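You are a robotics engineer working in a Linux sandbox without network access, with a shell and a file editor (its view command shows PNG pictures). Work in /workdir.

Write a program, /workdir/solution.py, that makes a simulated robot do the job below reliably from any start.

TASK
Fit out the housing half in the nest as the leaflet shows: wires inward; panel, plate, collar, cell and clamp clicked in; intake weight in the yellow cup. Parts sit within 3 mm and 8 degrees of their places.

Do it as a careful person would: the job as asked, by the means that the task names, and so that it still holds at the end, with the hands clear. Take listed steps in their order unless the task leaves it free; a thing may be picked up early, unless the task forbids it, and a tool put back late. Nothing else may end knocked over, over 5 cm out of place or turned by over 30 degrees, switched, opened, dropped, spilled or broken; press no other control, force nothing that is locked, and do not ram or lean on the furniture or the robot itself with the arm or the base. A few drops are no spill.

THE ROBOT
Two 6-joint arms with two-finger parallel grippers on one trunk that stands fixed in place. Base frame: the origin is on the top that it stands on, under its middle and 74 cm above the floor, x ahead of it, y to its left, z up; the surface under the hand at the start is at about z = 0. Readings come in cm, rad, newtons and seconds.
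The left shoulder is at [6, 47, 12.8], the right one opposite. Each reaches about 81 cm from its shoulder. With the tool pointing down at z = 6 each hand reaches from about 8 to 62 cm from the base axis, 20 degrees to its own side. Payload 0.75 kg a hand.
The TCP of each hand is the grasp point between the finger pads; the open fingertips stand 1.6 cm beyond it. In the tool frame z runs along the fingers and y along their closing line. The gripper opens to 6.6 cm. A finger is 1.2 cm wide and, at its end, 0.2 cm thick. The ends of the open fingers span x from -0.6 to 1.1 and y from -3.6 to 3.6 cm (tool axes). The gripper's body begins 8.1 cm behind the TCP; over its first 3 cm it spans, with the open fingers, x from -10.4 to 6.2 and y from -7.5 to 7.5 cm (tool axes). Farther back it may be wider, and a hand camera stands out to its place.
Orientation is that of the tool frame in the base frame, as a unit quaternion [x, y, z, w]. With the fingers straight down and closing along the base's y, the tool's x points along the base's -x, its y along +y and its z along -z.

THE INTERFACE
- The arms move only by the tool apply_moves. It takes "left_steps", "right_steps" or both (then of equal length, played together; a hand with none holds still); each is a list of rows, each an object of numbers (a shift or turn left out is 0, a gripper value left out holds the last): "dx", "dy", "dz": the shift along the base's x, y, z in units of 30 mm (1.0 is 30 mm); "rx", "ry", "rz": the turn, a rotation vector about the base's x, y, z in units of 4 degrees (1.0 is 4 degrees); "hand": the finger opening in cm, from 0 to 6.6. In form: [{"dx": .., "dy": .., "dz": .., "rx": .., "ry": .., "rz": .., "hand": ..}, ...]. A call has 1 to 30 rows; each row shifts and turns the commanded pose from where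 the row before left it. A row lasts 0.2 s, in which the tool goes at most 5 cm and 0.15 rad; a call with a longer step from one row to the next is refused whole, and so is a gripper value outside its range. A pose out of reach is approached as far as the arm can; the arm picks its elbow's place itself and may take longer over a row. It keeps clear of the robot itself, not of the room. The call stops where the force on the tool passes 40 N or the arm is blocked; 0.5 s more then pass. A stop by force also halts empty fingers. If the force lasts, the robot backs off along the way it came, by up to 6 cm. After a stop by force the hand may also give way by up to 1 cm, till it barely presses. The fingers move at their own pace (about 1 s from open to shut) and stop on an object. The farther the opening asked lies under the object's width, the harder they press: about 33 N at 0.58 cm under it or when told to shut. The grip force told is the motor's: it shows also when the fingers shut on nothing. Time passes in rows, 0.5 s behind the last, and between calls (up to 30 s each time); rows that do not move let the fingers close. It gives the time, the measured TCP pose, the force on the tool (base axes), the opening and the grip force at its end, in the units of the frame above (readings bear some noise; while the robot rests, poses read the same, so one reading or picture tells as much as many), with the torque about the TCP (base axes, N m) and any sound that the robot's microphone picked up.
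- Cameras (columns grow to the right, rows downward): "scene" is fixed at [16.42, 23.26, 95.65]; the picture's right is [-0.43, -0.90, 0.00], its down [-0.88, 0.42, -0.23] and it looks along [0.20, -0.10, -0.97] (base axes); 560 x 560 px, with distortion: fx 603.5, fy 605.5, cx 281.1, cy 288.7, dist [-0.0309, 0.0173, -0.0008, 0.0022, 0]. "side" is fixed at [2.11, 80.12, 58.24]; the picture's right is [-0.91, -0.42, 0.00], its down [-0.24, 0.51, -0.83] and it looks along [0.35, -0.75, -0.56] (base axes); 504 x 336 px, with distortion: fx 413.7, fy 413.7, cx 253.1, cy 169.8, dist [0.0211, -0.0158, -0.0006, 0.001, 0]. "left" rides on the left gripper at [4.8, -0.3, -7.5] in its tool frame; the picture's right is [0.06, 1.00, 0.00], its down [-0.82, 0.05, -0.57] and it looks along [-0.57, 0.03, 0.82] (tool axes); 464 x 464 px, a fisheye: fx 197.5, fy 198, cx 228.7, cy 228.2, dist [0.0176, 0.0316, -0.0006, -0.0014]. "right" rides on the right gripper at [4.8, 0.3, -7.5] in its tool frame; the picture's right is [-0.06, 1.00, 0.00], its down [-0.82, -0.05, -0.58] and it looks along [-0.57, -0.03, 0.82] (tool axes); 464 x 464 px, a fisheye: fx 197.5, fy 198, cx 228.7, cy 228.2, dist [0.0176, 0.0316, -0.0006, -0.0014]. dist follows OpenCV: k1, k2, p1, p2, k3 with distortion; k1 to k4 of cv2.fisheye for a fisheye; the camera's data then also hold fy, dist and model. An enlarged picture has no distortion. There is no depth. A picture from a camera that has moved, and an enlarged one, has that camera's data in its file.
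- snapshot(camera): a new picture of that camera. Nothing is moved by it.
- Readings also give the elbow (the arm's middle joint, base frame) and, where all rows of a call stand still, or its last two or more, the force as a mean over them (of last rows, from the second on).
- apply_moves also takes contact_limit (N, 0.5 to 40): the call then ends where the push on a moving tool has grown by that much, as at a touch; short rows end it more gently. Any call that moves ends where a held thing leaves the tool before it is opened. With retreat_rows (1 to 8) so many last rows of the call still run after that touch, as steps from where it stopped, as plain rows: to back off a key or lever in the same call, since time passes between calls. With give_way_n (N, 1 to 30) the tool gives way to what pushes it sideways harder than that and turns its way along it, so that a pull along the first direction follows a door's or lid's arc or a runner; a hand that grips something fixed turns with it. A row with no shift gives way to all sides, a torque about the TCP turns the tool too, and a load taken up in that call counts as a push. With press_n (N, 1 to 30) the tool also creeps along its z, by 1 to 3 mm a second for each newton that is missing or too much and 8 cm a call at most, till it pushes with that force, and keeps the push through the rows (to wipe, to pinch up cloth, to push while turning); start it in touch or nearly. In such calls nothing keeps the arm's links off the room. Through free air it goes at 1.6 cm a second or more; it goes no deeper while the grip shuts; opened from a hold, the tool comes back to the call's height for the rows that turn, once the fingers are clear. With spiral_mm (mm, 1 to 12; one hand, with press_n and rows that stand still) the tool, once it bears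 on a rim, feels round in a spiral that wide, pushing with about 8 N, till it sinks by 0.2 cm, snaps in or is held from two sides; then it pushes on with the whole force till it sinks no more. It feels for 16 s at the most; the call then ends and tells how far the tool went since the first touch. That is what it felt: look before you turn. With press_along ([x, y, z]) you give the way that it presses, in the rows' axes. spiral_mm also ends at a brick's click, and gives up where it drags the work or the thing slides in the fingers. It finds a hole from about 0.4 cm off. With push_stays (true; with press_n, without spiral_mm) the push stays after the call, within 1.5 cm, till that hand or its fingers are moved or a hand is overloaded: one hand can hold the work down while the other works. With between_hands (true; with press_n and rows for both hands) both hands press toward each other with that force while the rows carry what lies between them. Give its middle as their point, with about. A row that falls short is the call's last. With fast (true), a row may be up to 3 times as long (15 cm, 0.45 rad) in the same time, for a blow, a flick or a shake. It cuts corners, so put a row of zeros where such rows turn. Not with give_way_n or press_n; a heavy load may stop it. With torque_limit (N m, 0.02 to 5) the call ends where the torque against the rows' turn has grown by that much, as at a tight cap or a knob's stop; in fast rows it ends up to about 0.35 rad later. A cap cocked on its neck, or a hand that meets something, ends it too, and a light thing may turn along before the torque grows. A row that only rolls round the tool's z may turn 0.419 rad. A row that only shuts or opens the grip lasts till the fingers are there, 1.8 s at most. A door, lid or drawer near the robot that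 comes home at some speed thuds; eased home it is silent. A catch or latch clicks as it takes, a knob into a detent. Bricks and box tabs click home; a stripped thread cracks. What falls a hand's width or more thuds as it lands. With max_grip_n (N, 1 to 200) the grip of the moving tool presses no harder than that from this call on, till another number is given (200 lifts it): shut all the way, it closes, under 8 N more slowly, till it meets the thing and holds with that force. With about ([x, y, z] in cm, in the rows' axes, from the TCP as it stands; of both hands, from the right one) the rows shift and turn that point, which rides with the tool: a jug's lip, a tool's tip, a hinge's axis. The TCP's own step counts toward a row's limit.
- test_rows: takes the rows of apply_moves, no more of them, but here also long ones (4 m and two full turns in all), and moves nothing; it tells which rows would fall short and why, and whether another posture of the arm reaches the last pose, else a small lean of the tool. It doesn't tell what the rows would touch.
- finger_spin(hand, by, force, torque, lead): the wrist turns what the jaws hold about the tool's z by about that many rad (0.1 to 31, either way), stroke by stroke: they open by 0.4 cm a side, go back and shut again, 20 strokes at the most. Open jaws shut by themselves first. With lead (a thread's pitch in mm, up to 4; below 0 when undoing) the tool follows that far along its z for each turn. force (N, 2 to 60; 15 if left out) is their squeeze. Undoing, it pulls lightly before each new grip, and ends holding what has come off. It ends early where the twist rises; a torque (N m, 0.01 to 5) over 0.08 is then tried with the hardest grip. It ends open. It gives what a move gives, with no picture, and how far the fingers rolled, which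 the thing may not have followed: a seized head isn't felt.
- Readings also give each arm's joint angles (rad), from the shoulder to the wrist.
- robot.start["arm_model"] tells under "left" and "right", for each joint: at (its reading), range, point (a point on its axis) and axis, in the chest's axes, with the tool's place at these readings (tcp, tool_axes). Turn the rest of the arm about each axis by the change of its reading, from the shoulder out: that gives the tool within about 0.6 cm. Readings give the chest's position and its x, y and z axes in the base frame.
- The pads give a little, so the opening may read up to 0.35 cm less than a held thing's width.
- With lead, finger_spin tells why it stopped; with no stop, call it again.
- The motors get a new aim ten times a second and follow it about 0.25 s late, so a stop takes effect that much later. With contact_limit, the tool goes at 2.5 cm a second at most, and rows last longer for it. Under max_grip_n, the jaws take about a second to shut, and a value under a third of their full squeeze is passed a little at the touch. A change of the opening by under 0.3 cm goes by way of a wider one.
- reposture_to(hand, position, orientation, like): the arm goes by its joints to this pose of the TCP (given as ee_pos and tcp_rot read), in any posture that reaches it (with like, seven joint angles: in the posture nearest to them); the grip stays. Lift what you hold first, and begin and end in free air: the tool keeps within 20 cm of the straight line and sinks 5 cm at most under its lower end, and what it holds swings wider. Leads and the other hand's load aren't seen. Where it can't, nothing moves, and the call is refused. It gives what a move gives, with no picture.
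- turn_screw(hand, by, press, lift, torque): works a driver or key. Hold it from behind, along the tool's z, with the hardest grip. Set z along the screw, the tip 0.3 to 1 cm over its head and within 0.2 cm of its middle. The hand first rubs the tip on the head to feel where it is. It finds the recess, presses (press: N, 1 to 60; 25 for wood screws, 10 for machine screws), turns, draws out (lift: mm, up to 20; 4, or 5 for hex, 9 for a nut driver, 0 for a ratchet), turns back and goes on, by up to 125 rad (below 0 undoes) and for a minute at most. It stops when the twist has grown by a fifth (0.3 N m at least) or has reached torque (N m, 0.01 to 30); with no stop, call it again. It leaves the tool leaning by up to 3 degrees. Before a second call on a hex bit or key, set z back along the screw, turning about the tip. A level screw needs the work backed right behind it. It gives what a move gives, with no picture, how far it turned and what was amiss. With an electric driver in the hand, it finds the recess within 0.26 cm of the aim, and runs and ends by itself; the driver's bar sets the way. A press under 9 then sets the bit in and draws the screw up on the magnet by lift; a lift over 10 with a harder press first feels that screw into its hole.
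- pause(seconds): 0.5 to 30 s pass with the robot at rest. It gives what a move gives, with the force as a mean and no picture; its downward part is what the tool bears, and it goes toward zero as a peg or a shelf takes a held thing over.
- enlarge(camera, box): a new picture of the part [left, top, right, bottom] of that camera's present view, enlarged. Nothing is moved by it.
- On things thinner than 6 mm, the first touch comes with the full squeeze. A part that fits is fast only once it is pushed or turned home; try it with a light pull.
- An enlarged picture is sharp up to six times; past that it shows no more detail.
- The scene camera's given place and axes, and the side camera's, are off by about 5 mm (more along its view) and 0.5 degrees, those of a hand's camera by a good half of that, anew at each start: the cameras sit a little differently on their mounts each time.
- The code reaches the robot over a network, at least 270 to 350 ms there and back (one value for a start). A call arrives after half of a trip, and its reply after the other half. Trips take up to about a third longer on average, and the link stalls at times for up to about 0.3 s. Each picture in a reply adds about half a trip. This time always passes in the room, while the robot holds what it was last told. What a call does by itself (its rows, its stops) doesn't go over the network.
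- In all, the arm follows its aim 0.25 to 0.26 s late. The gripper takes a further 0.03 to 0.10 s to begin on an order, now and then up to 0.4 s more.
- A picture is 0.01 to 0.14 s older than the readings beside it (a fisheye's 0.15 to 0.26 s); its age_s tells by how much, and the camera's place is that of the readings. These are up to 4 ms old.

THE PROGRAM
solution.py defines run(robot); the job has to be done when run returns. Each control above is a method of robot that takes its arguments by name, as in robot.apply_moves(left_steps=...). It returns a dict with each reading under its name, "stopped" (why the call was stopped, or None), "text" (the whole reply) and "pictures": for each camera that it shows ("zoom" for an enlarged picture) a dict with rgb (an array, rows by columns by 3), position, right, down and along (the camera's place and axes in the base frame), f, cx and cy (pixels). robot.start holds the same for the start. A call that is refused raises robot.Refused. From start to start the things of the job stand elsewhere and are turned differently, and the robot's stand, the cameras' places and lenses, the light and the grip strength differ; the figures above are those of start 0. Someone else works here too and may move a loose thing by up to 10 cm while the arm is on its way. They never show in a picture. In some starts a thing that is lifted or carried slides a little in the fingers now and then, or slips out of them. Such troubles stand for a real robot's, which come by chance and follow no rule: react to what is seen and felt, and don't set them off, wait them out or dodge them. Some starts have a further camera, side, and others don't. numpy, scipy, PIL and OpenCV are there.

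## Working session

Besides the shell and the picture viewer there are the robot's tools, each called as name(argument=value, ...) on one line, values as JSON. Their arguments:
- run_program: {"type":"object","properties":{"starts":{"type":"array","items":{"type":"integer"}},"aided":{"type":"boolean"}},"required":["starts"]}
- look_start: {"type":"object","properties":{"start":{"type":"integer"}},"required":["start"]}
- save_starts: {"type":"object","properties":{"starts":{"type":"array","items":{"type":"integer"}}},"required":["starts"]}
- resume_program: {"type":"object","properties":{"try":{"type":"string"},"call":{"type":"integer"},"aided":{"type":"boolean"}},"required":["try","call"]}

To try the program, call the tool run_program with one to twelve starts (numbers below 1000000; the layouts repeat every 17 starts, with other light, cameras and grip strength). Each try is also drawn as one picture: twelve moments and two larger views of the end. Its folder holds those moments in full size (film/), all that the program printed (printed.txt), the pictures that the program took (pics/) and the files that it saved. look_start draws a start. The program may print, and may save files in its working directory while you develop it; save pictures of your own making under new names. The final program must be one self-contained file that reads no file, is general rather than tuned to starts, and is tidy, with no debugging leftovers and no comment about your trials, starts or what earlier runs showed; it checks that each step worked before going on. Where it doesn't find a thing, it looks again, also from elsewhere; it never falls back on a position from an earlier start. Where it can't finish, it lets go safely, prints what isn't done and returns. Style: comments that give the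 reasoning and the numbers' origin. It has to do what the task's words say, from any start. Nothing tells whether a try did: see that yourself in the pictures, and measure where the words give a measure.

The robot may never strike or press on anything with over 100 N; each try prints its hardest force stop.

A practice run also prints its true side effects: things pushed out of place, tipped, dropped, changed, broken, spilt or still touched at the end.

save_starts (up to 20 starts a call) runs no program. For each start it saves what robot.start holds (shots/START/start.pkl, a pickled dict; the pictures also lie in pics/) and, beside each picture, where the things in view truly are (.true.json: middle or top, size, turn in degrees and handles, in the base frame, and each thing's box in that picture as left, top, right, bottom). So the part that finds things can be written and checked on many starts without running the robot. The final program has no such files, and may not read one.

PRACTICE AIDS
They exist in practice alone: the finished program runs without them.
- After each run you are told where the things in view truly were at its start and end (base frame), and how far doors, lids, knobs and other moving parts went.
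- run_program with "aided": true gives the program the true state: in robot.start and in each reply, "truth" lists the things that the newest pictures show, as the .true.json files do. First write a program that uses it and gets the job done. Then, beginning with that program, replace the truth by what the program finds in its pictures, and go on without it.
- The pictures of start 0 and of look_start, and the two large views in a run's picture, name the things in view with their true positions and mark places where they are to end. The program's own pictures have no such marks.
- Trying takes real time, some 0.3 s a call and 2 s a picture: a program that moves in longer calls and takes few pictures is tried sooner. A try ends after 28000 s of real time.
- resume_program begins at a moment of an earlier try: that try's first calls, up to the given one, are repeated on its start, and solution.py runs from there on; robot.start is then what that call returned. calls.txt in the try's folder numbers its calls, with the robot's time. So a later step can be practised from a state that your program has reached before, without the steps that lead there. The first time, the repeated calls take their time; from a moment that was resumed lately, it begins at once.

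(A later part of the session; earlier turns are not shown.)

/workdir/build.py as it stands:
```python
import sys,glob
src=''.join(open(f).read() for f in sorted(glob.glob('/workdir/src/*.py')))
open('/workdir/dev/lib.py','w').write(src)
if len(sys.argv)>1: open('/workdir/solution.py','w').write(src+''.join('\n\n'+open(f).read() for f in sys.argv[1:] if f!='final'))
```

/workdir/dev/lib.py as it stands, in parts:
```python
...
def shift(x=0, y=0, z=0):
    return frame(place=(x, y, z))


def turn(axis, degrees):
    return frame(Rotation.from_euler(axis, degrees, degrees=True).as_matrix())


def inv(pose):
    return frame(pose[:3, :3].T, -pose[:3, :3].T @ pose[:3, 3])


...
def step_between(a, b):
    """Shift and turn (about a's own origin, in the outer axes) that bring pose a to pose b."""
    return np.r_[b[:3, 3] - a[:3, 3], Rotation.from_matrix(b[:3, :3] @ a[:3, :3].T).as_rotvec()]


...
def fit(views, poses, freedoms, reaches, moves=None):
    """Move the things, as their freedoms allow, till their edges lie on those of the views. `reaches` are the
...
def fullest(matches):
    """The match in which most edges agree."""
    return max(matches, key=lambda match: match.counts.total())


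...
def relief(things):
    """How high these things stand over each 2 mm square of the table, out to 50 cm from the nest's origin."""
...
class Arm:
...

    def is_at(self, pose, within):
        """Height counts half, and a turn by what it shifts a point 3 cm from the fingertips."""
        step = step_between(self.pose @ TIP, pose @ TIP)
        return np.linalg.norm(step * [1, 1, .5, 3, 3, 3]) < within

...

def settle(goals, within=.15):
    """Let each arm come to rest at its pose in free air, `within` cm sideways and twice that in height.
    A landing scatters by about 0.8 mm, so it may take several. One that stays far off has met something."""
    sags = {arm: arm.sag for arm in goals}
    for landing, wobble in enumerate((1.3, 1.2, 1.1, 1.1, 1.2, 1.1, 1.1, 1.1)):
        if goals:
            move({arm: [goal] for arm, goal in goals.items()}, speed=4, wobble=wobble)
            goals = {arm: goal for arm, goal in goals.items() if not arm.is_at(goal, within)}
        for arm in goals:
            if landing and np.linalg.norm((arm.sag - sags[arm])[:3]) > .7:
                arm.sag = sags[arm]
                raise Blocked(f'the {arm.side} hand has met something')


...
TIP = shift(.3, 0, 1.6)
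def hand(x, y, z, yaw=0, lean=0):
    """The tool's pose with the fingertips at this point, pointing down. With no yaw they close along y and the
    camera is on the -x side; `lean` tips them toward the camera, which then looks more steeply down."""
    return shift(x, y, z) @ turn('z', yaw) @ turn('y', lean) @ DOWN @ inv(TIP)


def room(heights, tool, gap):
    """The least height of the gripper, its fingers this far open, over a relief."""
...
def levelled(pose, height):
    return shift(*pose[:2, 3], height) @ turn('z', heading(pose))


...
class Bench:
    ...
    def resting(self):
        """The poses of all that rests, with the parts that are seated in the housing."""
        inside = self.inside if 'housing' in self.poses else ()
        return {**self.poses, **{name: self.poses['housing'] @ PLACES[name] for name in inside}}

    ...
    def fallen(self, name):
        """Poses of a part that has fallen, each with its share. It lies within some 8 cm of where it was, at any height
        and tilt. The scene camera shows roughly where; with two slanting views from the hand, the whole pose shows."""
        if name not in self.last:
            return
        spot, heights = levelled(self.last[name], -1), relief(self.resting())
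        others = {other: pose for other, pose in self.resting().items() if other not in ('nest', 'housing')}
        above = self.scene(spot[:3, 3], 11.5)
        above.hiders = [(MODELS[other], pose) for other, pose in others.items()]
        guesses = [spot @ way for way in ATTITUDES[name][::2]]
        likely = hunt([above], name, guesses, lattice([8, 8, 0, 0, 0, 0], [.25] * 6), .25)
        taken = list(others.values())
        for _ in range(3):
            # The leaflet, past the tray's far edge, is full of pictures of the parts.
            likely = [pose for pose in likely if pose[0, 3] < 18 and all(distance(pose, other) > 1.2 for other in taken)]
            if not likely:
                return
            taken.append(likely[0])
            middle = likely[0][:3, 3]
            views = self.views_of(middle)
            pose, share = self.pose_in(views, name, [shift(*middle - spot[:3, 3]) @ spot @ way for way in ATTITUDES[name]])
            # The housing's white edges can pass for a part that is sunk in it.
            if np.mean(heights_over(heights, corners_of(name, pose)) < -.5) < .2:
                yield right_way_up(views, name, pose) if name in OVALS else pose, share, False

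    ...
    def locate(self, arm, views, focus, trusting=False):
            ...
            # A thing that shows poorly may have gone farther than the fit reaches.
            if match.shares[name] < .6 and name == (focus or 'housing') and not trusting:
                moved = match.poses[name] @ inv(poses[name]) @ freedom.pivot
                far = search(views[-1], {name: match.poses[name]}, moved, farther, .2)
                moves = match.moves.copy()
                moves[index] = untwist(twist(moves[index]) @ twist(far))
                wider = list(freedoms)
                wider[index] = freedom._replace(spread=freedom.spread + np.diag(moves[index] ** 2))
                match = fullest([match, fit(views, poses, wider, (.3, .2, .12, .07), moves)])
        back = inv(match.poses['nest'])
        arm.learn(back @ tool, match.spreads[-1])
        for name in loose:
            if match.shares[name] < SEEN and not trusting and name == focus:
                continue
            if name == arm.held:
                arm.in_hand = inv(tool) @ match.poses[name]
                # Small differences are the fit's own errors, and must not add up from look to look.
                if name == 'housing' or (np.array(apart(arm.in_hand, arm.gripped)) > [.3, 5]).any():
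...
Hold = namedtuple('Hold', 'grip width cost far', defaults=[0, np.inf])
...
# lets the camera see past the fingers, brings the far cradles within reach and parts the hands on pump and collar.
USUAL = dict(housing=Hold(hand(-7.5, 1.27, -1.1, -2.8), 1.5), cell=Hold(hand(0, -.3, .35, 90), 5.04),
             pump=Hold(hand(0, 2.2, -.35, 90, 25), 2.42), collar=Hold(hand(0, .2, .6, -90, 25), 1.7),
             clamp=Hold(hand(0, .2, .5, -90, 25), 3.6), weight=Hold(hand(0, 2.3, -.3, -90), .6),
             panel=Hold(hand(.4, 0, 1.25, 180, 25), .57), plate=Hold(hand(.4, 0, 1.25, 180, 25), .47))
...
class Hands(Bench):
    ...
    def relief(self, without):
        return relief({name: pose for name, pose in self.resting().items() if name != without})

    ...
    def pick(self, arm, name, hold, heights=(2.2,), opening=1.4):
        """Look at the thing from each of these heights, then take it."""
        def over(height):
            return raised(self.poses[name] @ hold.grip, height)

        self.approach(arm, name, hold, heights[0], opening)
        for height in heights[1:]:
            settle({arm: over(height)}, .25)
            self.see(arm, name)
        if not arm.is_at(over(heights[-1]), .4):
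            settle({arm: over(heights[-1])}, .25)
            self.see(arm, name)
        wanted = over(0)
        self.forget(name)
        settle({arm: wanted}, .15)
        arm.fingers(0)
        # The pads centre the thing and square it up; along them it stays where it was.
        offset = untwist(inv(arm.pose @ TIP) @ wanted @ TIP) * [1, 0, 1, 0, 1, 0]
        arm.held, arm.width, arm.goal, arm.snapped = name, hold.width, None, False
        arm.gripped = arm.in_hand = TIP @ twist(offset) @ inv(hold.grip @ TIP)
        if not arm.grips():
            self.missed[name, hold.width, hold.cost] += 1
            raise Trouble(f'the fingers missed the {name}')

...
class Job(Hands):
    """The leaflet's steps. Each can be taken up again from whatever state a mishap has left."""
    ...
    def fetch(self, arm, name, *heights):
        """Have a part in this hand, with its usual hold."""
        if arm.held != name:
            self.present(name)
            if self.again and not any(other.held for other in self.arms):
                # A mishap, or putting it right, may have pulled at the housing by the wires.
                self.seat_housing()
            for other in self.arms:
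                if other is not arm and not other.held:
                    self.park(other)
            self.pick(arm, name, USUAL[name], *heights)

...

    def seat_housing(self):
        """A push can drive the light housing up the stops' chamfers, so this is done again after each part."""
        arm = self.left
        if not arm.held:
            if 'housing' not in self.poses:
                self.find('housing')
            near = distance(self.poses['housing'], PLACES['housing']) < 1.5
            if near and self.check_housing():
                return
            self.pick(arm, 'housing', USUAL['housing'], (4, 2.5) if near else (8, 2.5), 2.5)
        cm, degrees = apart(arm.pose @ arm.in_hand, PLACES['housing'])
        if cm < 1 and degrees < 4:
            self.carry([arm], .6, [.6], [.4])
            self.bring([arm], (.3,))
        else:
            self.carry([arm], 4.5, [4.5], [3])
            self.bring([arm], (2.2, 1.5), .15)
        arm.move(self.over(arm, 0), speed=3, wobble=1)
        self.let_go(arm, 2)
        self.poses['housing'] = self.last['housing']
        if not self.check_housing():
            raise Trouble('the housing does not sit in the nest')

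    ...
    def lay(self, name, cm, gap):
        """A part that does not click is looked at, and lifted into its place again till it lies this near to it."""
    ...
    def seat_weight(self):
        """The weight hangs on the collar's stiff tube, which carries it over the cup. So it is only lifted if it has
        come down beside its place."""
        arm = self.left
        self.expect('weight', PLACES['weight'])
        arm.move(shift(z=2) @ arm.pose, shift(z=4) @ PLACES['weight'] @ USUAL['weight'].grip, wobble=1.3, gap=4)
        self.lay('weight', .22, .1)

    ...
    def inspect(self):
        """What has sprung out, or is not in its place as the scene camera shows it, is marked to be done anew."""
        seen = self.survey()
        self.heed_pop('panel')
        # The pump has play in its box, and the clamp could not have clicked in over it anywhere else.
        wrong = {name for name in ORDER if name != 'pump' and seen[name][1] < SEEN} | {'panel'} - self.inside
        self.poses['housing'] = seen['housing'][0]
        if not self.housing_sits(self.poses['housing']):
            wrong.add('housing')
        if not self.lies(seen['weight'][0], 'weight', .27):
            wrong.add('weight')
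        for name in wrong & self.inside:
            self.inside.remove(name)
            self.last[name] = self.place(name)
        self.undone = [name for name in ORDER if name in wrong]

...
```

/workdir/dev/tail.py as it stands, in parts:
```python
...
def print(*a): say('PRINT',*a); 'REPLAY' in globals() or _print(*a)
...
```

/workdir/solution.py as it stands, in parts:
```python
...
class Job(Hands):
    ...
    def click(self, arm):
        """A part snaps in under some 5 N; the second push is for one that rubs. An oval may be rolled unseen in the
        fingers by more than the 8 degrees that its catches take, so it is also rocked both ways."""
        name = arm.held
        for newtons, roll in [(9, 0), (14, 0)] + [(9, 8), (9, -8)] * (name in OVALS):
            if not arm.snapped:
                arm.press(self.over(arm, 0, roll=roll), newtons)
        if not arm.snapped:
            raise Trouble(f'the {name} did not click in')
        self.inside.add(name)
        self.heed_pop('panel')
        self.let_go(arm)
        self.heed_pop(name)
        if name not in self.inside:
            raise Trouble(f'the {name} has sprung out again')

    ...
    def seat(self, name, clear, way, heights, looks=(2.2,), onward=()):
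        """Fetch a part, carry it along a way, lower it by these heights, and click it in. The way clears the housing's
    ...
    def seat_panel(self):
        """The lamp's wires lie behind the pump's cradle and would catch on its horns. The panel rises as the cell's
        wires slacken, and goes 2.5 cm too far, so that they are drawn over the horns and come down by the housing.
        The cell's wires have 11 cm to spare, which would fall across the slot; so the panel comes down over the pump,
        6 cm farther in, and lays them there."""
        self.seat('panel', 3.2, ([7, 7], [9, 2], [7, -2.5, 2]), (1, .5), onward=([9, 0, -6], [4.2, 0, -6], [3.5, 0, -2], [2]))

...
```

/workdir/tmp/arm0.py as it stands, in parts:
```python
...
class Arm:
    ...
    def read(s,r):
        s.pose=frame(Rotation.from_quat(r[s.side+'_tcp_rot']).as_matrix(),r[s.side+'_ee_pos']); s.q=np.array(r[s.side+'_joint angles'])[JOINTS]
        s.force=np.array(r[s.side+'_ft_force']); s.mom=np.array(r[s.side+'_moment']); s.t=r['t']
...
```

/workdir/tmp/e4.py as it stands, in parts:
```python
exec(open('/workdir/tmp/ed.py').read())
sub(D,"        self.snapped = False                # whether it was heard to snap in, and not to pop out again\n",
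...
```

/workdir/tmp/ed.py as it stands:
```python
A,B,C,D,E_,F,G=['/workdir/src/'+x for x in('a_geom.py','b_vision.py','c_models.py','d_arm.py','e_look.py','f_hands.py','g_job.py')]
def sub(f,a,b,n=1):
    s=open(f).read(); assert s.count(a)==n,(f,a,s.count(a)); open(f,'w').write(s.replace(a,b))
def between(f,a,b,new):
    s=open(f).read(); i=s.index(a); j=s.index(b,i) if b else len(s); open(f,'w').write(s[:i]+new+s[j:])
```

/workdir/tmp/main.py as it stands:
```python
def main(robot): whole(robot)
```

```bash
cd /workdir && cat > tmp/e.py <<'EOF'
exec(open('/workdir/tmp/ed.py').read())
sub(E_,"""                match = fullest([match, fit(views, poses, wider, (.3, .2, .12, .07), moves)])
""","""                other = fit(views, poses, wider, (.3, .2, .12, .07), moves)
                # The housing has so many like edges that some place always lines up a few more of them.
                if other.shares[name] > match.shares[name] + .2 \\
                        and other.counts[name] > match.counts[name] + 20 * (name == 'housing'):
                    match = fullest([match, other])
""")
sub(D,'''    def is_at(self, pose, within):
        """Height counts half, and a turn by what it shifts a point 3 cm from the fingertips."""
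        step = step_between(self.pose @ TIP, pose @ TIP)
        return np.linalg.norm(step * [1, 1, .5, 3, 3, 3]) < within''','''    def is_at(self, pose, within, height=.5):
        """Height counts by this factor, and a turn by what it shifts a point 3 cm from the fingertips."""
        step = step_between(self.pose @ TIP, pose @ TIP)
        return np.linalg.norm(step * [1, 1, height, 3, 3, 3]) < within''')
sub(D,'''def settle(goals, within=.15):
    """Let each arm come to rest at its pose in free air, `within` cm sideways and twice that in height.''','''def settle(goals, within=.15, height=.5):
    """Let each arm come to rest in free air, `within` cm of its pose; height counts by the given factor.''')
sub(D,"if not arm.is_at(goal, within)}","if not arm.is_at(goal, within, height)}")
sub(F,"cell=Hold(hand(0, -.3, .35, 90), 5.04)","cell=Hold(hand(0, -.3, .41, 90), 5.04)")
sub(F,"""        settle({arm: wanted}, .15)
""","""        # The cell's ends stand only 5 mm over its pocket's walls. A fingertip that gets lower wedges between the two.
        settle({arm: wanted}, .15, 1.3 if hold is USUAL['cell'] else .5)
""")
sub(E_,"""        spot, heights = levelled(self.last[name], -1), relief(self.resting())
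""","""        # Its fall, or its wires, may have tipped the housing.
        self.level.discard('housing')
        spot, heights = levelled(self.last[name], -1), relief(self.resting())
""")
sub(G,"""            if self.again and not any(other.held for other in self.arms):""","""            if (self.again or 'housing' not in self.level) and not any(other.held for other in self.arms):""")
sub(G,"""            self.pick(arm, 'housing', USUAL['housing'], (4, 2.5) if near else (8, 2.5), 2.5)
""","""            self.pick(arm, 'housing', self.housing_hold(), (4, 2.5) if near else (8, 2.5), 2.5)
""")
sub(G,"""    def seat_housing(self):""",'''    def housing_hold(self):
        """The usual hold, unless a fall has left a stop under a finger: then a shallower one, or one along the handle."""
        usual, heights = USUAL['housing'], relief({'nest': np.eye(4)})
        grips = [usual.grip @ shift(along, 0, -up) for along in (0, -1.3, 1.3, 2.6) for up in (0, .25, .5)]
        free = [grip for grip in grips if all(room(heights, self.poses['housing'] @ grip, gap) > 0 for gap in (1.5, 3, 4))]
        return usual._replace(grip=(free + grips)[0])

    def seat_housing(self):''')
sub(G,"self.lay('weight', .22, .1)","self.lay('weight', .2, .1)")
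sub(G,"'weight', .27)","'weight', .25)")
EOF
python3 tmp/e.py && python3 build.py dev/tail.py tmp/main.py && python3 -c "
import sys,time; sys.path.insert(0,'dev')
from lib import *
j=Job.__new__(Job)
for p in (np.eye(4),shift(3,24,-1.2)@turn('z',20),shift(.3,-.2,-.2)@turn('z',2),shift(-.3,.2,-.2)@turn('z',-2),shift(-7.2,5.06,.54)@turn('xyz',(1,-4,-19)),shift(-2.07,17.33,.14)@turn('xyz',(-6.7,-2.5,-8.7))):
    j.poses={'housing':p}; t=time.time(); print((inv(USUAL['housing'].grip)@j.housing_hold().grip)[:3,3].round(2),round(time.time()-t,2))
"; awk 'length>125{print FILENAME": "FNR": "length}' src/*.py; ./PL 044_start221 pump 55 280 300 | grep -E "plan |seat_" | cut -c1-110 | head -40
```

```text
[0. 0. 0.] 0.03
[0. 0. 0.] 0.02
[0. 0. 0.] 0.02
[0. 0. 0.] 0.02
[-1.3  0.   0. ] 0.01
[0. 0. 0.] 0.02
src/g_job.py: 263: 126
 75 seat_collar: stopped in row 7 (left hand): the held thing left the tool; the commanded pose is now the mea
 97 plan pump [7.9 -1.0 -0.7 -2.3 -2.5 -21.6]
 97 plan left 2.4 tip [0. 0.5 -0.1] slant 8 10 goal [11. 0. 0. 0. 0. 0.]
101 plan pump [7.8 -1.1 -0.5 -1.1 13.8 -21.5]
101 plan left 2.4 tip [0.1 0.5 -0.4] slant 4 10 goal [11. 0. 0. 0. 0. 0.]
147 plan collar [8.7 -4.8 0.6 0. 14.5 -24.4]
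147 plan left 2.5 tip [-0.4 -0. -0.4] slant 5 10 goal [9. -6. 0. 0. 0. 0.]
213 seat_collar: stopped in row 1 (right hand): the held thing left the tool; the commanded pose is now the me
```

```bash
cd /workdir && cat > tmp/e.py <<'EOF'
exec(open('/workdir/tmp/ed.py').read())
sub(G,"""        name = arm.held
        for newtons, roll in""","""        name = arm.held
        if 'panel' not in self.inside:
            # Whatever popped before is left to the inspection.
            self.left.popped = self.right.popped = False
        for newtons, roll in""")
sub(G,"""        self.seat('panel', 3.2, ([7, 7], [9, 2], [7, -2.5, 2]), (1, .5), onward=([9, 0, -6], [4.2, 0, -6], [3.5, 0, -2], [2]))""",
"""        inward = [9, 0, -6], [4.2, 0, -6], [3.5, 0, -2]
        self.seat('panel', 3.2, ([7, 7], [9, 2], [7, -2.5, 2]), (1, .5), onward=(*inward, [2]))""")
EOF
python3 tmp/e.py && python3 build.py dev/tail.py tmp/main.py && python3 -m pyflakes solution.py 2>&1 | head -5; python3 -c "import ast;ast.parse(open('/workdir/solution.py').read())"; df -h /workdir | tail -1
```

```text
python3.13: No module named pyflakes
/dev/vda        252G  3.4G   78G   5% /
```

run_program(starts=[224,225,226,227,228,229,230,231,232,233,234,235], aided=true)

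```text
start 224: the program ran to its end; ended at 607 s after 223 calls; force stops 0; side effects: none; picture: runs/045_start224/film.png
truly, at the start (base frame, cm): bare housing half middle [35.5, 35.7, 0.8], turned -95.0 degrees; leaded pump middle [46.7, 9.7, 3.0], turned -90.0 degrees; piped intake weight middle [40.7, -3.6, 1.7], turned 90.0 degrees; leaded switch panel middle [46.7, 19.4, 3.0], turned -90.0 degrees; leaded lamp plate middle [46.7, 0.5, 3.0], turned -90.0 degrees; leaded battery cell middle [41.7, 13.8, 2.5], turned -180.0 degrees; piped bottle collar middle [44.3, 4.2, 3.0], turned -90.0 degrees; pump clamp middle [14.9, 25.1, 1.3], turned -107.0 degrees; crank case middle [35.5, -13.5, 3.6], turned -90.0 degrees; short intake tube middle [41.2, 1.4, 2.0]; large motor middle [44.0, -13.5, 3.2], turned -90.0 degrees; diaphragm holder middle [27.0, -16.5, 0.7], turned -90.0 degrees; short feed tube middle [46.9, 5.0, 3.3]; wobble plate middle [37.0, -21.5, 0.9], turned -90.0 degrees; brass cam middle [45.0, -21.5, 0.6], turned -90.0 degrees; black cell wire middle [43.6, 11.7, 1.7]
truly, at the end (base frame, cm): bare housing half middle [29.6, 10.1, 2.0], turned -90.0 degrees; leaded pump middle [35.6, 9.9, 3.0], turned -91.0 degrees; piped intake weight middle [29.5, -3.6, 1.7], turned 89.0 degrees; leaded switch panel middle [35.6, 19.4, 3.0], turned -90.0 degrees; leaded lamp plate middle [35.5, 0.6, 3.0], turned -90.0 degrees; leaded battery cell middle [25.7, 18.4, 2.5], turned -90.0 degrees; piped bottle collar middle [33.1, 4.3, 3.0], turned -89.0 degrees; pump clamp middle [35.6, 11.4, 3.4], turned -90.0 degrees; diaphragm holder middle [27.0, -16.5, 0.7], turned -90.0 degrees; wobble plate middle [37.0, -21.5, 0.9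], turned -90.0 degrees; crank case middle [35.5, -13.5, 3.6], turned -90.0 degrees; brass cam middle [45.0, -21.5, 0.6], turned -90.0 degrees; valve plate middle [44.5, -43.5, 0.6], turned -90.0 degrees; large motor middle [44.0, -13.5, 3.2], turned -90.0 degrees; pump head middle [44.5, -52.5, 1.2], turned -90.0 degrees; short intake tube middle [30.1, 1.5, 2.0]
faults []
Done.

start 225: the program ran to its end; ended at 746 s after 280 calls; force stops 0; side effects: none; picture: runs/045_start225/film.png
truly, at the start (base frame, cm): bare housing half middle [28.2, 35.2, 0.8], turned -101.0 degrees; leaded pump middle [46.7, 9.7, 3.0], turned -90.0 degrees; piped intake weight middle [40.7, -3.6, 1.7], turned 90.0 degrees; leaded switch panel middle [46.7, 19.4, 3.0], turned -90.0 degrees; leaded lamp plate middle [46.7, 0.5, 3.0], turned -90.0 degrees; leaded battery cell middle [41.7, 13.8, 2.5], turned -180.0 degrees; piped bottle collar middle [44.3, 4.2, 3.0], turned -90.0 degrees; pump clamp middle [13.1, 17.2, 1.3], turned -115.0 degrees; crank case middle [35.5, -13.5, 3.6], turned -90.0 degrees; diaphragm holder middle [27.0, -16.5, 0.7], turned -90.0 degrees; red cell wire middle [43.4, 12.2, 1.7]; short intake tube middle [41.2, 1.4, 2.0]; black cell wire middle [43.6, 11.7, 1.7]; black motor wire middle [48.7, 16.5, 2.2]; large motor middle [44.0, -13.5, 3.2], turned -90.0 degrees; red motor wire middle [49.8, 16.6, 2.0]
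truly, at the end (base frame, cm): bare housing half middle [29.5, 10.1, 2.0], turned -91.0 degrees; leaded pump middle [35.5, 9.8, 3.0], turned -91.0 degrees; piped intake weight middle [29.6, -3.6, 1.7], turned 92.0 degrees; leaded switch panel middle [35.6, 19.4, 3.0], turned -90.0 degrees; leaded lamp plate middle [35.3, 0.5, 3.0], turned -90.0 degrees; leaded battery cell middle [25.6, 18.4, 2.6], turned -91.0 degrees; piped bottle collar middle [33.0, 4.3, 3.0], turned -90.0 degrees; pump clamp middle [35.5, 11.4, 3.4], turned -91.0 degrees; diaphragm holder middle [27.0, -16.5, 0.7], turned -90.0 degrees; wobble plate middle [37.0, -21.5, 0.9], turned -90.0 degrees; crank case middle [35.5, -13.5, 3.6], turned -90.0 degrees; brass cam middle [45.0, -21.5, 0.6], turned -90.0 degrees; valve plate middle [44.5, -43.5, 0.6], turned -90.0 degrees; large motor middle [44.0, -13.5, 3.2], turned -90.0 degrees; short intake tube middle [30.0, 1.5, 2.0]
faults []
Done.

start 226: the program ran to its end; ended at 827 s after 313 calls; force stops 0; side effects: none; picture: runs/045_start226/film.png
truly, at the start (base frame, cm): bare housing half middle [29.1, 35.5, 0.8], turned -101.0 degrees; leaded pump middle [46.7, 9.7, 3.0], turned -90.0 degrees; piped intake weight middle [40.7, -3.6, 1.7], turned 90.0 degrees; leaded switch panel middle [46.7, 19.4, 3.0], turned -90.0 degrees; leaded lamp plate middle [46.7, 0.5, 3.0], turned -90.0 degrees; leaded battery cell middle [41.7, 13.8, 2.5], turned -180.0 degrees; piped bottle collar middle [44.3, 4.2, 3.0], turned -90.0 degrees; pump clamp middle [15.7, 26.9, 1.3], turned -66.0 degrees; crank case middle [35.5, -13.5, 3.6], turned -90.0 degrees; short intake tube middle [41.2, 1.4, 2.0]; diaphragm holder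 middle [27.0, -16.5, 0.7], turned -90.0 degrees; large motor middle [44.0, -13.5, 3.2], turned -90.0 degrees; red cell wire middle [43.4, 12.2, 1.7]; black cell wire middle [43.6, 11.7, 1.7]; black motor wire middle [48.7, 16.5, 2.2]; red motor wire middle [49.8, 16.6, 2.0]
truly, at the end (base frame, cm): bare housing half middle [29.4, 10.1, 2.0], turned -90.0 degrees; leaded pump middle [35.4, 9.8, 3.0], turned -90.0 degrees; piped intake weight middle [29.6, -3.6, 1.7], turned 93.0 degrees; leaded switch panel middle [35.5, 19.4, 3.0], turned -90.0 degrees; leaded lamp plate middle [35.3, 0.6, 3.0], turned -90.0 degrees; leaded battery cell middle [25.5, 18.4, 2.5], turned -90.0 degrees; piped bottle collar middle [32.9, 4.3, 3.0], turned -90.0 degrees; pump clamp middle [35.4, 11.4, 3.4], turned -90.0 degrees; diaphragm holder middle [27.0, -16.5, 0.7], turned -90.0 degrees; wobble plate middle [37.0, -21.5, 0.9], turned -90.0 degrees; crank case middle [35.5, -13.5, 3.6], turned -90.0 degrees; brass cam middle [45.0, -21.5, 0.6], turned -90.0 degrees; large motor middle [44.0, -13.5, 3.2], turned -90.0 degrees
seat_clamp: the clamp is not where it should be
seat_weight: the weight does not lie in its place
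faults []
Done.

start 227: the program ran to its end; ended at 676 s after 243 calls; force stops 0; side effects: none; picture: runs/045_start227/film.png
truly, at the start (base frame, cm): bare housing half middle [27.6, 32.0, 0.8], turned -61.0 degrees; leaded pump middle [46.7, 9.7, 3.0], turned -90.0 degrees; piped intake weight middle [40.7, -3.6, 1.7], turned 90.0 degrees; leaded switch panel middle [46.7, 19.4, 3.0], turned -90.0 degrees; leaded lamp plate middle [46.7, 0.5, 3.0], turned -90.0 degrees; leaded battery cell middle [41.7, 13.8, 2.5], turned -180.0 degrees; piped bottle collar middle [44.3, 4.2, 3.0], turned -90.0 degrees; pump clamp middle [18.9, 26.5, 1.3], turned -123.0 degrees; crank case middle [35.5, -13.5, 3.6], turned -90.0 degrees; short intake tube middle [41.2, 1.4, 2.0]; large motor middle [44.0, -13.5, 3.2], turned -90.0 degrees; short feed tube middle [46.9, 5.0, 3.3]; diaphragm holder middle [27.0, -16.5, 0.7], turned -90.0 degrees; wobble plate middle [37.0, -21.5, 0.9], turned -90.0 degrees; black cell wire middle [43.6, 11.7, 1.7]; brass cam middle [45.0, -21.5, 0.6], turned -90.0 degrees
truly, at the end (base frame, cm): bare housing half middle [29.4, 10.1, 2.0], turned -91.0 degrees; leaded pump middle [35.4, 9.8, 3.0], turned -91.0 degrees; piped intake weight middle [29.5, -3.6, 1.7], turned 91.0 degrees; leaded switch panel middle [35.5, 19.4, 3.0], turned -90.0 degrees; leaded lamp plate middle [35.3, 0.5, 3.0], turned -90.0 degrees; leaded battery cell middle [25.6, 18.4, 2.6], turned -91.0 degrees; piped bottle collar middle [32.9, 4.3, 3.0], turned -90.0 degrees; pump clamp middle [35.4, 11.4, 3.4], turned -91.0 degrees; diaphragm holder middle [27.0, -16.5, 0.7], turned -90.0 degrees; wobble plate middle [37.0, -21.5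, 0.9], turned -90.0 degrees; crank case middle [35.5, -13.5, 3.6], turned -90.0 degrees; brass cam middle [45.0, -21.5, 0.6], turned -90.0 degrees; large motor middle [44.0, -13.5, 3.2], turned -90.0 degrees; short intake tube middle [29.9, 1.5, 2.0]
faults []
Done.

start 228: the program ran to its end; ended at 592 s after 224 calls; force stops 0; side effects: none; picture: runs/045_start228/film.png
truly, at the start (base frame, cm): bare housing half middle [37.7, 34.9, 0.8], turned -79.0 degrees; leaded pump middle [46.7, 9.7, 3.0], turned -90.0 degrees; piped intake weight middle [40.7, -3.6, 1.7], turned 90.0 degrees; leaded switch panel middle [46.7, 19.4, 3.0], turned -90.0 degrees; leaded lamp plate middle [46.7, 0.5, 3.0], turned -90.0 degrees; leaded battery cell middle [41.7, 13.8, 2.5], turned -180.0 degrees; piped bottle collar middle [44.3, 4.2, 3.0], turned -90.0 degrees; pump clamp middle [19.3, 31.3, 1.3], turned -118.0 degrees; diaphragm holder middle [27.0, -16.5, 0.7], turned -90.0 degrees; crank case middle [35.5, -13.5, 3.6], turned -90.0 degrees; red cell wire middle [43.4, 12.2, 1.7]; black cell wire middle [43.6, 11.7, 1.7]; short intake tube middle [41.2, 1.4, 2.0]; black motor wire middle [48.7, 16.5, 2.2]; large motor middle [44.0, -13.5, 3.2], turned -90.0 degrees; wobble plate middle [37.0, -21.5, 0.9], turned -90.0 degrees
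truly, at the end (base frame, cm): bare housing half middle [29.5, 9.9, 2.0], turned -89.0 degrees; leaded pump middle [35.5, 9.7, 3.0], turned -89.0 degrees; piped intake weight middle [29.7, -3.8, 1.7], turned 91.0 degrees; leaded switch panel middle [35.4, 19.3, 3.0], turned -89.0 degrees; leaded lamp plate middle [35.6, 0.5, 3.0], turned -89.0 degrees; leaded battery cell middle [25.5, 18.1, 2.6], turned -89.0 degrees; piped bottle collar middle [33.1, 4.2, 3.0], turned -88.0 degrees; pump clamp middle [35.5, 11.3, 3.4], turned -89.0 degrees; diaphragm holder middle [27.0, -16.5, 0.7], turned -90.0 degrees; wobble plate middle [37.0, -21.5, 0.9], turned -90.0 degrees; crank case middle [35.5, -13.5, 3.6], turned -90.0 degrees; brass cam middle [45.0, -21.5, 0.6], turned -90.0 degrees; large motor middle [44.0, -13.5, 3.2], turned -90.0 degrees; valve plate middle [44.5, -43.5, 0.6], turned -90.0 degrees; pump head middle [44.5, -52.5, 1.2], turned -90.0 degrees; short intake tube middle [30.2, 1.3, 2.0]
faults ['housing']
faults []
Done.

start 229: the program ran to its end; ended at 614 s after 224 calls; force stops 0; side effects: none; picture: runs/045_start229/film.png
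truly, at the start (base frame, cm): bare housing half middle [32.3, 34.7, 0.8], turned -85.0 degrees; leaded pump middle [46.7, 9.7, 3.0], turned -90.0 degrees; piped intake weight middle [40.7, -3.6, 1.7], turned 90.0 degrees; leaded switch panel middle [46.7, 19.4, 3.0], turned -90.0 degrees; leaded lamp plate middle [46.7, 0.5, 3.0], turned -90.0 degrees; leaded battery cell middle [41.7, 13.8, 2.5], turned -180.0 degrees; piped bottle collar middle [44.3, 4.2, 3.0], turned -90.0 degrees; pump clamp middle [13.1, 20.0, 1.3], turned -76.0 degrees; crank case middle [35.5, -13.5, 3.6], turned -90.0 degrees; diaphragm holder middle [27.0, -16.5, 0.7], turned -90.0 degrees; sprayer leaflet middle [64.6, 21.7, 13.3], turned -90.0 degrees; short intake tube middle [41.2, 1.4, 2.0]; black motor wire middle [48.7, 16.5, 2.2]; red motor wire middle [49.8, 16.5, 2.0]; large motor middle [44.0, -13.5, 3.2], turned -90.0 degrees; wobble plate middle [37.0, -21.5, 0.9], turned -90.0 degrees
truly, at the end (base frame, cm): bare housing half middle [29.5, 10.0, 2.0], turned -90.0 degrees; leaded pump middle [35.4, 9.7, 3.0], turned -90.0 degrees; piped intake weight middle [29.6, -3.8, 1.7], turned 91.0 degrees; leaded switch panel middle [35.4, 19.3, 3.0], turned -90.0 degrees; leaded lamp plate middle [35.4, 0.4, 3.0], turned -90.0 degrees; leaded battery cell middle [25.5, 18.2, 2.6], turned -90.0 degrees; piped bottle collar middle [33.0, 4.2, 3.0], turned -88.0 degrees; pump clamp middle [35.4, 11.3, 3.4], turned -90.0 degrees; diaphragm holder middle [27.0, -16.5, 0.7], turned -90.0 degrees; wobble plate middle [37.0, -21.5, 0.9], turned -90.0 degrees; crank case middle [35.5, -13.5, 3.6], turned -90.0 degrees; brass cam middle [45.0, -21.5, 0.6], turned -90.0 degrees; valve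 plate middle [44.5, -43.5, 0.6], turned -90.0 degrees; large motor middle [44.0, -13.5, 3.2], turned -90.0 degrees; short intake tube middle [30.0, 1.3, 2.0]
faults []
Done.

start 230: the program ran to its end; ended at 606 s after 226 calls; force stops 0; side effects: none; picture: runs/045_start230/film.png
truly, at the start (base frame, cm): bare housing half middle [37.7, 33.3, 0.8], turned -93.0 degrees; leaded pump middle [46.7, 9.7, 3.0], turned -90.0 degrees; piped intake weight middle [40.7, -3.6, 1.7], turned 90.0 degrees; leaded switch panel middle [46.7, 19.4, 3.0], turned -90.0 degrees; leaded lamp plate middle [46.7, 0.5, 3.0], turned -90.0 degrees; leaded battery cell middle [41.7, 13.8, 2.5], turned -180.0 degrees; piped bottle collar middle [44.3, 4.2, 3.0], turned -90.0 degrees; pump clamp middle [14.8, 17.6, 1.3], turned -59.0 degrees; short intake tube middle [41.2, 1.4, 2.0]; crank case middle [35.5, -13.5, 3.6], turned -90.0 degrees; large motor middle [44.0, -13.5, 3.2], turned -90.0 degrees; short feed tube middle [46.9, 5.0, 3.3]; diaphragm holder middle [27.0, -16.5, 0.7], turned -90.0 degrees; black cell wire middle [43.6, 11.7, 1.7]; red cell wire middle [43.4, 12.2, 1.7]; wobble plate middle [37.0, -21.5, 0.9], turned -90.0 degrees
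truly, at the end (base frame, cm): bare housing half middle [29.7, 10.0, 2.0], turned -90.0 degrees; leaded pump middle [35.7, 9.7, 3.0], turned -90.0 degrees; piped intake weight middle [29.6, -3.7, 1.7], turned 89.0 degrees; leaded switch panel middle [35.7, 19.3, 3.0], turned -89.0 degrees; leaded lamp plate middle [35.7, 0.4, 3.0], turned -90.0 degrees; leaded battery cell middle [25.8, 18.2, 2.6], turned -90.0 degrees; piped bottle collar middle [33.3, 4.2, 3.0], turned -89.0 degrees; pump clamp middle [35.7, 11.3, 3.4], turned -89.0 degrees; diaphragm holder middle [27.0, -16.5, 0.7], turned -90.0 degrees; wobble plate middle [37.0, -21.5, 0.9], turned -90.0 degrees; crank case middle [35.5, -13.5, 3.6], turned -90.0 degrees; brass cam middle [45.0, -21.5, 0.6], turned -90.0 degrees; large motor middle [44.0, -13.5, 3.2], turned -90.0 degrees; valve plate middle [44.5, -43.5, 0.6], turned -90.0 degrees; short intake tube middle [30.2, 1.4, 2.0]
faults []
Done.

start 231: the program ran to its end; ended at 492 s after 193 calls; force stops 0; side effects: none; picture: runs/045_start231/film.png
truly, at the start (base frame, cm): bare housing half middle [33.0, 37.4, 0.8], turned -97.0 degrees; leaded pump middle [46.7, 9.7, 3.0], turned -90.0 degrees; piped intake weight middle [40.7, -3.6, 1.7], turned 90.0 degrees; leaded switch panel middle [46.7, 19.4, 3.0], turned -90.0 degrees; leaded lamp plate middle [46.7, 0.5, 3.0], turned -90.0 degrees; leaded battery cell middle [41.7, 13.8, 2.5], turned -180.0 degrees; piped bottle collar middle [44.3, 4.2, 3.0], turned -90.0 degrees; pump clamp middle [26.7, 31.9, 1.3], turned -99.0 degrees; crank case middle [35.5, -13.5, 3.6], turned -90.0 degrees; large motor middle [44.0, -13.5, 3.2], turned -90.0 degrees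; short intake tube middle [41.2, 1.4, 2.0]; diaphragm holder middle [27.0, -16.5, 0.7], turned -90.0 degrees; wobble plate middle [37.0, -21.5, 0.9], turned -90.0 degrees; short feed tube middle [46.9, 5.0, 3.3]; brass cam middle [45.0, -21.5, 0.6], turned -90.0 degrees; black cell wire middle [43.6, 11.7, 1.7]
truly, at the end (base frame, cm): bare housing half middle [29.5, 10.1, 2.0], turned -90.0 degrees; leaded pump middle [35.4, 9.9, 3.0], turned -90.0 degrees; piped intake weight middle [29.6, -3.6, 1.7], turned 92.0 degrees; leaded switch panel middle [35.5, 19.5, 3.0], turned -90.0 degrees; leaded lamp plate middle [35.4, 0.6, 3.0], turned -90.0 degrees; leaded battery cell middle [25.6, 18.4, 2.6], turned -90.0 degrees; piped bottle collar middle [33.0, 4.3, 3.0], turned -89.0 degrees; pump clamp middle [35.4, 11.4, 3.4], turned -89.0 degrees; diaphragm holder middle [27.0, -16.5, 0.7], turned -90.0 degrees; wobble plate middle [37.0, -21.5, 0.9], turned -90.0 degrees; crank case middle [35.5, -13.5, 3.6], turned -90.0 degrees; valve plate middle [44.5, -43.5, 0.6], turned -90.0 degrees; brass cam middle [45.0, -21.5, 0.6], turned -90.0 degrees; large motor middle [44.0, -13.5, 3.2], turned -90.0 degrees; pump head middle [44.5, -52.5, 1.2], turned -90.0 degrees; short intake tube middle [30.0, 1.5, 2.1]
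faults []
Done.

start 232: the program ran to its end; ended at 1118 s after 420 calls; force stops 0; side effects: none; picture: runs/045_start232/film.png
truly, at the start (base frame, cm): bare housing half middle [26.6, 36.6, 0.8], turned -98.0 degrees; leaded pump middle [46.7, 9.7, 3.0], turned -90.0 degrees; piped intake weight middle [40.7, -3.6, 1.7], turned 90.0 degrees; leaded switch panel middle [46.7, 19.4, 3.0], turned -90.0 degrees; leaded lamp plate middle [46.7, 0.5, 3.0], turned -90.0 degrees; leaded battery cell middle [41.7, 13.8, 2.5], turned -180.0 degrees; piped bottle collar middle [44.3, 4.2, 3.0], turned -90.0 degrees; pump clamp middle [20.4, 32.5, 1.3], turned -112.0 degrees; short intake tube middle [41.2, 1.4, 2.0]; crank case middle [35.5, -13.5, 3.6], turned -90.0 degrees; short feed tube middle [46.9, 5.0, 3.3]; large motor middle [44.0, -13.5, 3.2], turned -90.0 degrees; red cell wire middle [43.4, 12.2, 1.7]; black cell wire middle [43.6, 11.7, 1.7]; black motor wire middle [48.7, 16.5, 2.2]; red motor wire middle [49.8, 16.6, 2.0]
truly, at the end (base frame, cm): bare housing half middle [29.5, 10.1, 2.0], turned -90.0 degrees; leaded pump middle [35.5, 9.9, 3.0], turned -90.0 degrees; piped intake weight middle [29.5, -3.6, 1.7], turned 90.0 degrees; leaded switch panel middle [35.5, 19.5, 3.0], turned -89.0 degrees; leaded lamp plate middle [35.5, 0.6, 3.0], turned -89.0 degrees; leaded battery cell middle [25.6, 18.3, 2.6], turned -90.0 degrees; piped bottle collar middle [33.1, 4.3, 3.0], turned -89.0 degrees; pump clamp middle [35.5, 11.4, 3.4], turned -90.0 degrees; diaphragm holder middle [27.0, -16.5, 0.7], turned -90.0 degrees; wobble plate middle [37.0, -21.5, 0.9], turned -90.0 degrees; crank case middle [35.5, -13.5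, 3.6], turned -90.0 degrees; brass cam middle [45.0, -21.5, 0.6], turned -90.0 degrees; large motor middle [44.0, -13.5, 3.2], turned -90.0 degrees; short intake tube middle [30.0, 1.5, 2.0]
seat_collar: stopped in row 13 (left hand): the held thing left the tool; the commanded pose is now the measured one
faults []
Done.

start 233: the program ran to its end; ended at 671 s after 257 calls; force stops 0; side effects: none; picture: runs/045_start233/film.png
truly, at the start (base frame, cm): bare housing half middle [40.9, 35.3, 0.8], turned -66.0 degrees; leaded pump middle [46.7, 9.7, 3.0], turned -90.0 degrees; piped intake weight middle [40.7, -3.6, 1.7], turned 90.0 degrees; leaded switch panel middle [46.7, 19.4, 3.0], turned -90.0 degrees; leaded lamp plate middle [46.7, 0.5, 3.0], turned -90.0 degrees; leaded battery cell middle [41.7, 13.8, 2.5], turned -180.0 degrees; piped bottle collar middle [44.3, 4.2, 3.0], turned -90.0 degrees; pump clamp middle [14.6, 17.2, 1.3], turned -117.0 degrees; crank case middle [35.5, -13.5, 3.6], turned -90.0 degrees; diaphragm holder middle [27.0, -16.5, 0.7], turned -90.0 degrees; short intake tube middle [41.2, 1.4, 2.0]; large motor middle [44.0, -13.5, 3.2], turned -90.0 degrees; wobble plate middle [37.0, -21.5, 0.9], turned -90.0 degrees; short feed tube middle [46.9, 5.0, 3.3]; red cell wire middle [43.4, 12.2, 1.7]; black cell wire middle [43.6, 11.7, 1.7]
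truly, at the end (base frame, cm): bare housing half middle [29.6, 9.9, 2.0], turned -90.0 degrees; leaded pump middle [35.6, 9.7, 3.0], turned -90.0 degrees; piped intake weight middle [29.6, -3.8, 1.7], turned 90.0 degrees; leaded switch panel middle [35.6, 19.3, 3.0], turned -90.0 degrees; leaded lamp plate middle [35.6, 0.4, 3.0], turned -90.0 degrees; leaded battery cell middle [25.7, 18.2, 2.5], turned -90.0 degrees; piped bottle collar middle [33.2, 4.1, 3.0], turned -89.0 degrees; pump clamp middle [35.6, 11.2, 3.4], turned -90.0 degrees; diaphragm holder middle [27.0, -16.5, 0.7], turned -90.0 degrees; wobble plate middle [37.0, -21.5, 0.9], turned -90.0 degrees; crank case middle [35.5, -13.5, 3.6], turned -90.0 degrees; brass cam middle [45.0, -21.5, 0.6], turned -90.0 degrees; large motor middle [44.0, -13.5, 3.2], turned -90.0 degrees; short intake tube middle [30.1, 1.3, 2.0]
faults []
Done.

start 234: the program ran to its end; ended at 772 s after 277 calls; force stops 0; side effects: none; picture: runs/045_start234/film.png
truly, at the start (base frame, cm): bare housing half middle [36.8, 34.8, 0.8], turned -72.0 degrees; leaded pump middle [46.7, 9.7, 3.0], turned -90.0 degrees; piped intake weight middle [40.7, -3.6, 1.7], turned 90.0 degrees; leaded switch panel middle [46.7, 19.4, 3.0], turned -90.0 degrees; leaded lamp plate middle [46.7, 0.5, 3.0], turned -90.0 degrees; leaded battery cell middle [41.7, 13.8, 2.5], turned -180.0 degrees; piped bottle collar middle [44.3, 4.2, 3.0], turned -90.0 degrees; pump clamp middle [19.9, 29.7, 1.3], turned -108.0 degrees; crank case middle [35.5, -13.5, 3.6], turned -90.0 degrees; large motor middle [44.0, -13.5, 3.2], turned -90.0 degrees; diaphragm holder middle [27.0, -16.5, 0.7], turned -90.0 degrees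; short intake tube middle [41.2, 1.4, 2.0]; wobble plate middle [37.0, -21.5, 0.9], turned -90.0 degrees; short feed tube middle [46.9, 5.0, 3.3]; brass cam middle [45.0, -21.5, 0.6], turned -90.0 degrees; red cell wire middle [43.4, 12.2, 1.7]
truly, at the end (base frame, cm): bare housing half middle [29.5, 10.1, 2.0], turned -90.0 degrees; leaded pump middle [35.4, 9.9, 3.0], turned -90.0 degrees; piped intake weight middle [29.7, -3.6, 1.7], turned 92.0 degrees; leaded switch panel middle [35.4, 19.5, 3.0], turned -89.0 degrees; leaded lamp plate middle [35.5, 0.6, 3.0], turned -90.0 degrees; leaded battery cell middle [25.5, 18.3, 2.6], turned -90.0 degrees; piped bottle collar middle [33.0, 4.3, 3.0], turned -89.0 degrees; pump clamp middle [35.4, 11.4, 3.4], turned -90.0 degrees; diaphragm holder middle [27.0, -16.5, 0.7], turned -90.0 degrees; wobble plate middle [37.0, -21.5, 0.9], turned -90.0 degrees; crank case middle [35.5, -13.5, 3.6], turned -90.0 degrees; brass cam middle [45.0, -21.5, 0.6], turned -90.0 degrees; valve plate middle [44.5, -43.5, 0.6], turned -90.0 degrees; large motor middle [44.0, -13.5, 3.2], turned -90.0 degrees; pump head middle [44.5, -52.5, 1.2], turned -90.0 degrees; short intake tube middle [30.1, 1.5, 2.0]
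seat_plate: the plate did not click in
faults ['housing', 'weight']
faults []
Done.

start 235: the program ran to its end; ended at 1435 s after 526 calls; force stops 0; side effects: none; picture: runs/045_start235/film.png
truly, at the start (base frame, cm): bare housing half middle [28.9, 38.4, 0.8], turned -103.0 degrees; leaded pump middle [46.7, 9.7, 3.0], turned -90.0 degrees; piped intake weight middle [40.7, -3.6, 1.7], turned 90.0 degrees; leaded switch panel middle [46.7, 19.4, 3.0], turned -90.0 degrees; leaded lamp plate middle [46.7, 0.5, 3.0], turned -90.0 degrees; leaded battery cell middle [41.7, 13.8, 2.5], turned -180.0 degrees; piped bottle collar middle [44.3, 4.2, 3.0], turned -90.0 degrees; pump clamp middle [23.8, 33.2, 1.3], turned -104.0 degrees; crank case middle [35.5, -13.5, 3.6], turned -90.0 degrees; large motor middle [44.0, -13.5, 3.2], turned -90.0 degrees; short intake tube middle [41.2, 1.4, 2.0]; black motor wire middle [48.7, 16.5, 2.2]; diaphragm holder middle [27.0, -16.5, 0.7], turned -90.0 degrees; red cell wire middle [43.4, 12.2, 1.7]; black cell wire middle [43.6, 11.7, 1.7]; red motor wire middle [49.8, 16.6, 2.0]
truly, at the end (base frame, cm): bare housing half middle [29.5, 10.0, 2.0], turned -89.0 degrees; leaded pump middle [35.5, 10.0, 3.0], turned -90.0 degrees; piped intake weight middle [29.5, -3.6, 1.7], turned 89.0 degrees; leaded switch panel middle [43.2, 24.0, 0.9], turned 88.0 degrees; leaded lamp plate middle [46.8, 0.7, 3.0], turned -90.0 degrees; leaded battery cell middle [25.5, 18.2, 2.5], turned -89.0 degrees; piped bottle collar middle [33.1, 4.3, 3.0], turned -89.0 degrees; pump clamp middle [35.5, 11.4, 3.4], turned -89.0 degrees; diaphragm holder middle [27.0, -16.5, 0.7], turned -90.0 degrees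; wobble plate middle [37.0, -21.5, 0.9], turned -90.0 degrees; crank case middle [35.5, -13.5, 3.6], turned -90.0 degrees; brass cam middle [45.0, -21.5, 0.6], turned -90.0 degrees; valve plate middle [44.5, -43.5, 0.6], turned -90.0 degrees; large motor middle [44.0, -13.5, 3.2], turned -90.0 degrees; short intake tube middle [30.1, 1.4, 2.0]
seat_panel: stopped in row 30 (left hand): the held thing left the tool; the commanded pose is now the measured one
seat_panel: the fingers missed the panel
seat_panel: no hold is free on the panel
seat_panel: no hold is free on the panel
seat_panel: the panel is not in sight
seat_panel: no hold is free on the panel
seat_panel: no hold is free on the panel
seat_panel: no hold is free on the panel
seat_panel: stopped in row 23 (left hand): the held thing left the tool; the commanded pose is now the measured one
Not done: panel, plate
```

```bash
cd /workdir; grep STEP runs/045_start235/log.txt | tr '\n' ' '; ./PL 045_start235 panel 160 530 1500 | grep -v "^ *[0-9]* panel" | cut -c1-115
```

```text
  0 STEP begin  19 STEP seat_housing  37 STEP seat_cell  55 STEP seat_housing  56 STEP seat_collar  89 STEP seat_pump 100 STEP seat_housing 101 STEP seat_clamp 128 STEP seat_housing 144 STEP seat_weight 167 STEP seat_panel 518 STEP finish 164 fingers left 1.4 -> 1.4 tip [-6.0 -10.5 -1.4 -0. 0.3 91.1]
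177 fingers left 0 -> 0.4 tip [11.4 9.4 1.2 0.1 25.0 177.3]
183 seat_panel: stopped in row 30 (left hand): the held thing left the tool; the commanded pose is now the measured
184 fingers left 0 -> 0.0 tip [0.1 9.6 3.1 -0.1 24.9 -179.1]
185 fingers left 1.3 -> 1.4 tip [0.0 9.6 3.0 -0.0 24.7 -178.9]
210 plan panel [-0.2 9.7 0.3 -178.6 -3.0 1.3]
210 plan left 5.6 tip [-0. -0.3 -0.2] slant 51 40 goal [8. 14. -3. 90. 0. 0.]
224 fingers left 0 -> 6.0 tip [-0.1 9.7 0.5 -0.8 -44.2 91.8]
224 seat_panel: the fingers missed the panel
225 fingers left 0 -> 6.0 tip [-0.1 9.7 0.5 -0.8 -44.2 91.8]
226 fingers left 6.4 -> 6.4 tip [-0.1 9.7 0.5 -0.9 -44.1 92.]
262 plan panel [0.3 9.6 0.3 -178.8 16.8 1.2]
262 seat_panel: no hold is free on the panel
297 plan panel [0.0 9.6 0.3 -178.9 1.3 1.1]
297 seat_panel: no hold is free on the panel
332 seat_panel: the panel is not in sight
367 plan panel [0.2 9.6 0.3 -179.1 3.3 1.2]
367 seat_panel: no hold is free on the panel
402 plan panel [0.2 9.6 0.2 -178.8 11.8 1.5]
402 seat_panel: no hold is free on the panel
437 plan panel [0.1 9.6 0.3 -179. 2.1 0.9]
437 seat_panel: no hold is free on the panel
472 plan panel [-0.0 9.4 0.6 176.0 -0.9 1.8]
472 plan left 5.6 tip [-0. -0.3 -0.2] slant 46 40 goal [8. 14. -3. 90. 0. 0.]
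481 fingers left 0 -> 5.4 tip [-0.0 9.5 0.7 -0.8 -44.5 92.8]
493 fingers left 6.4 -> 6.4 tip [7.6 14.7 -2.5 -7.4 40.3 78.2]
507 plan panel [7.6 14.4 -2.6 -89.2 1.5 -4.0]
507 plan left 5.6 tip [0. -0.4 -0.6] slant 49 40 goal [11. 9. -0. 0. 0. 0.]
516 fingers left 0 -> 5.4 tip [7.4 13.7 -2.2 0.0 -49.5 -94.1]
518 seat_panel: stopped in row 23 (left hand): the held thing left the tool; the commanded pose is now the measured
520 fingers left 6.4 -> 6.4 tip [10.0 10.4 1.0 -0.9 14.6 -89.7]
523 Not done: panel, plate
panel 160:[11.0 9.4 0.0] -3 t5 178:[10.8 9.5 2.3] -3 t4 179:[-2.5 11.2 7.5] 1 t5 183:[-0.1 9.3 0.2] 2 t7 221:[-0.1 
```

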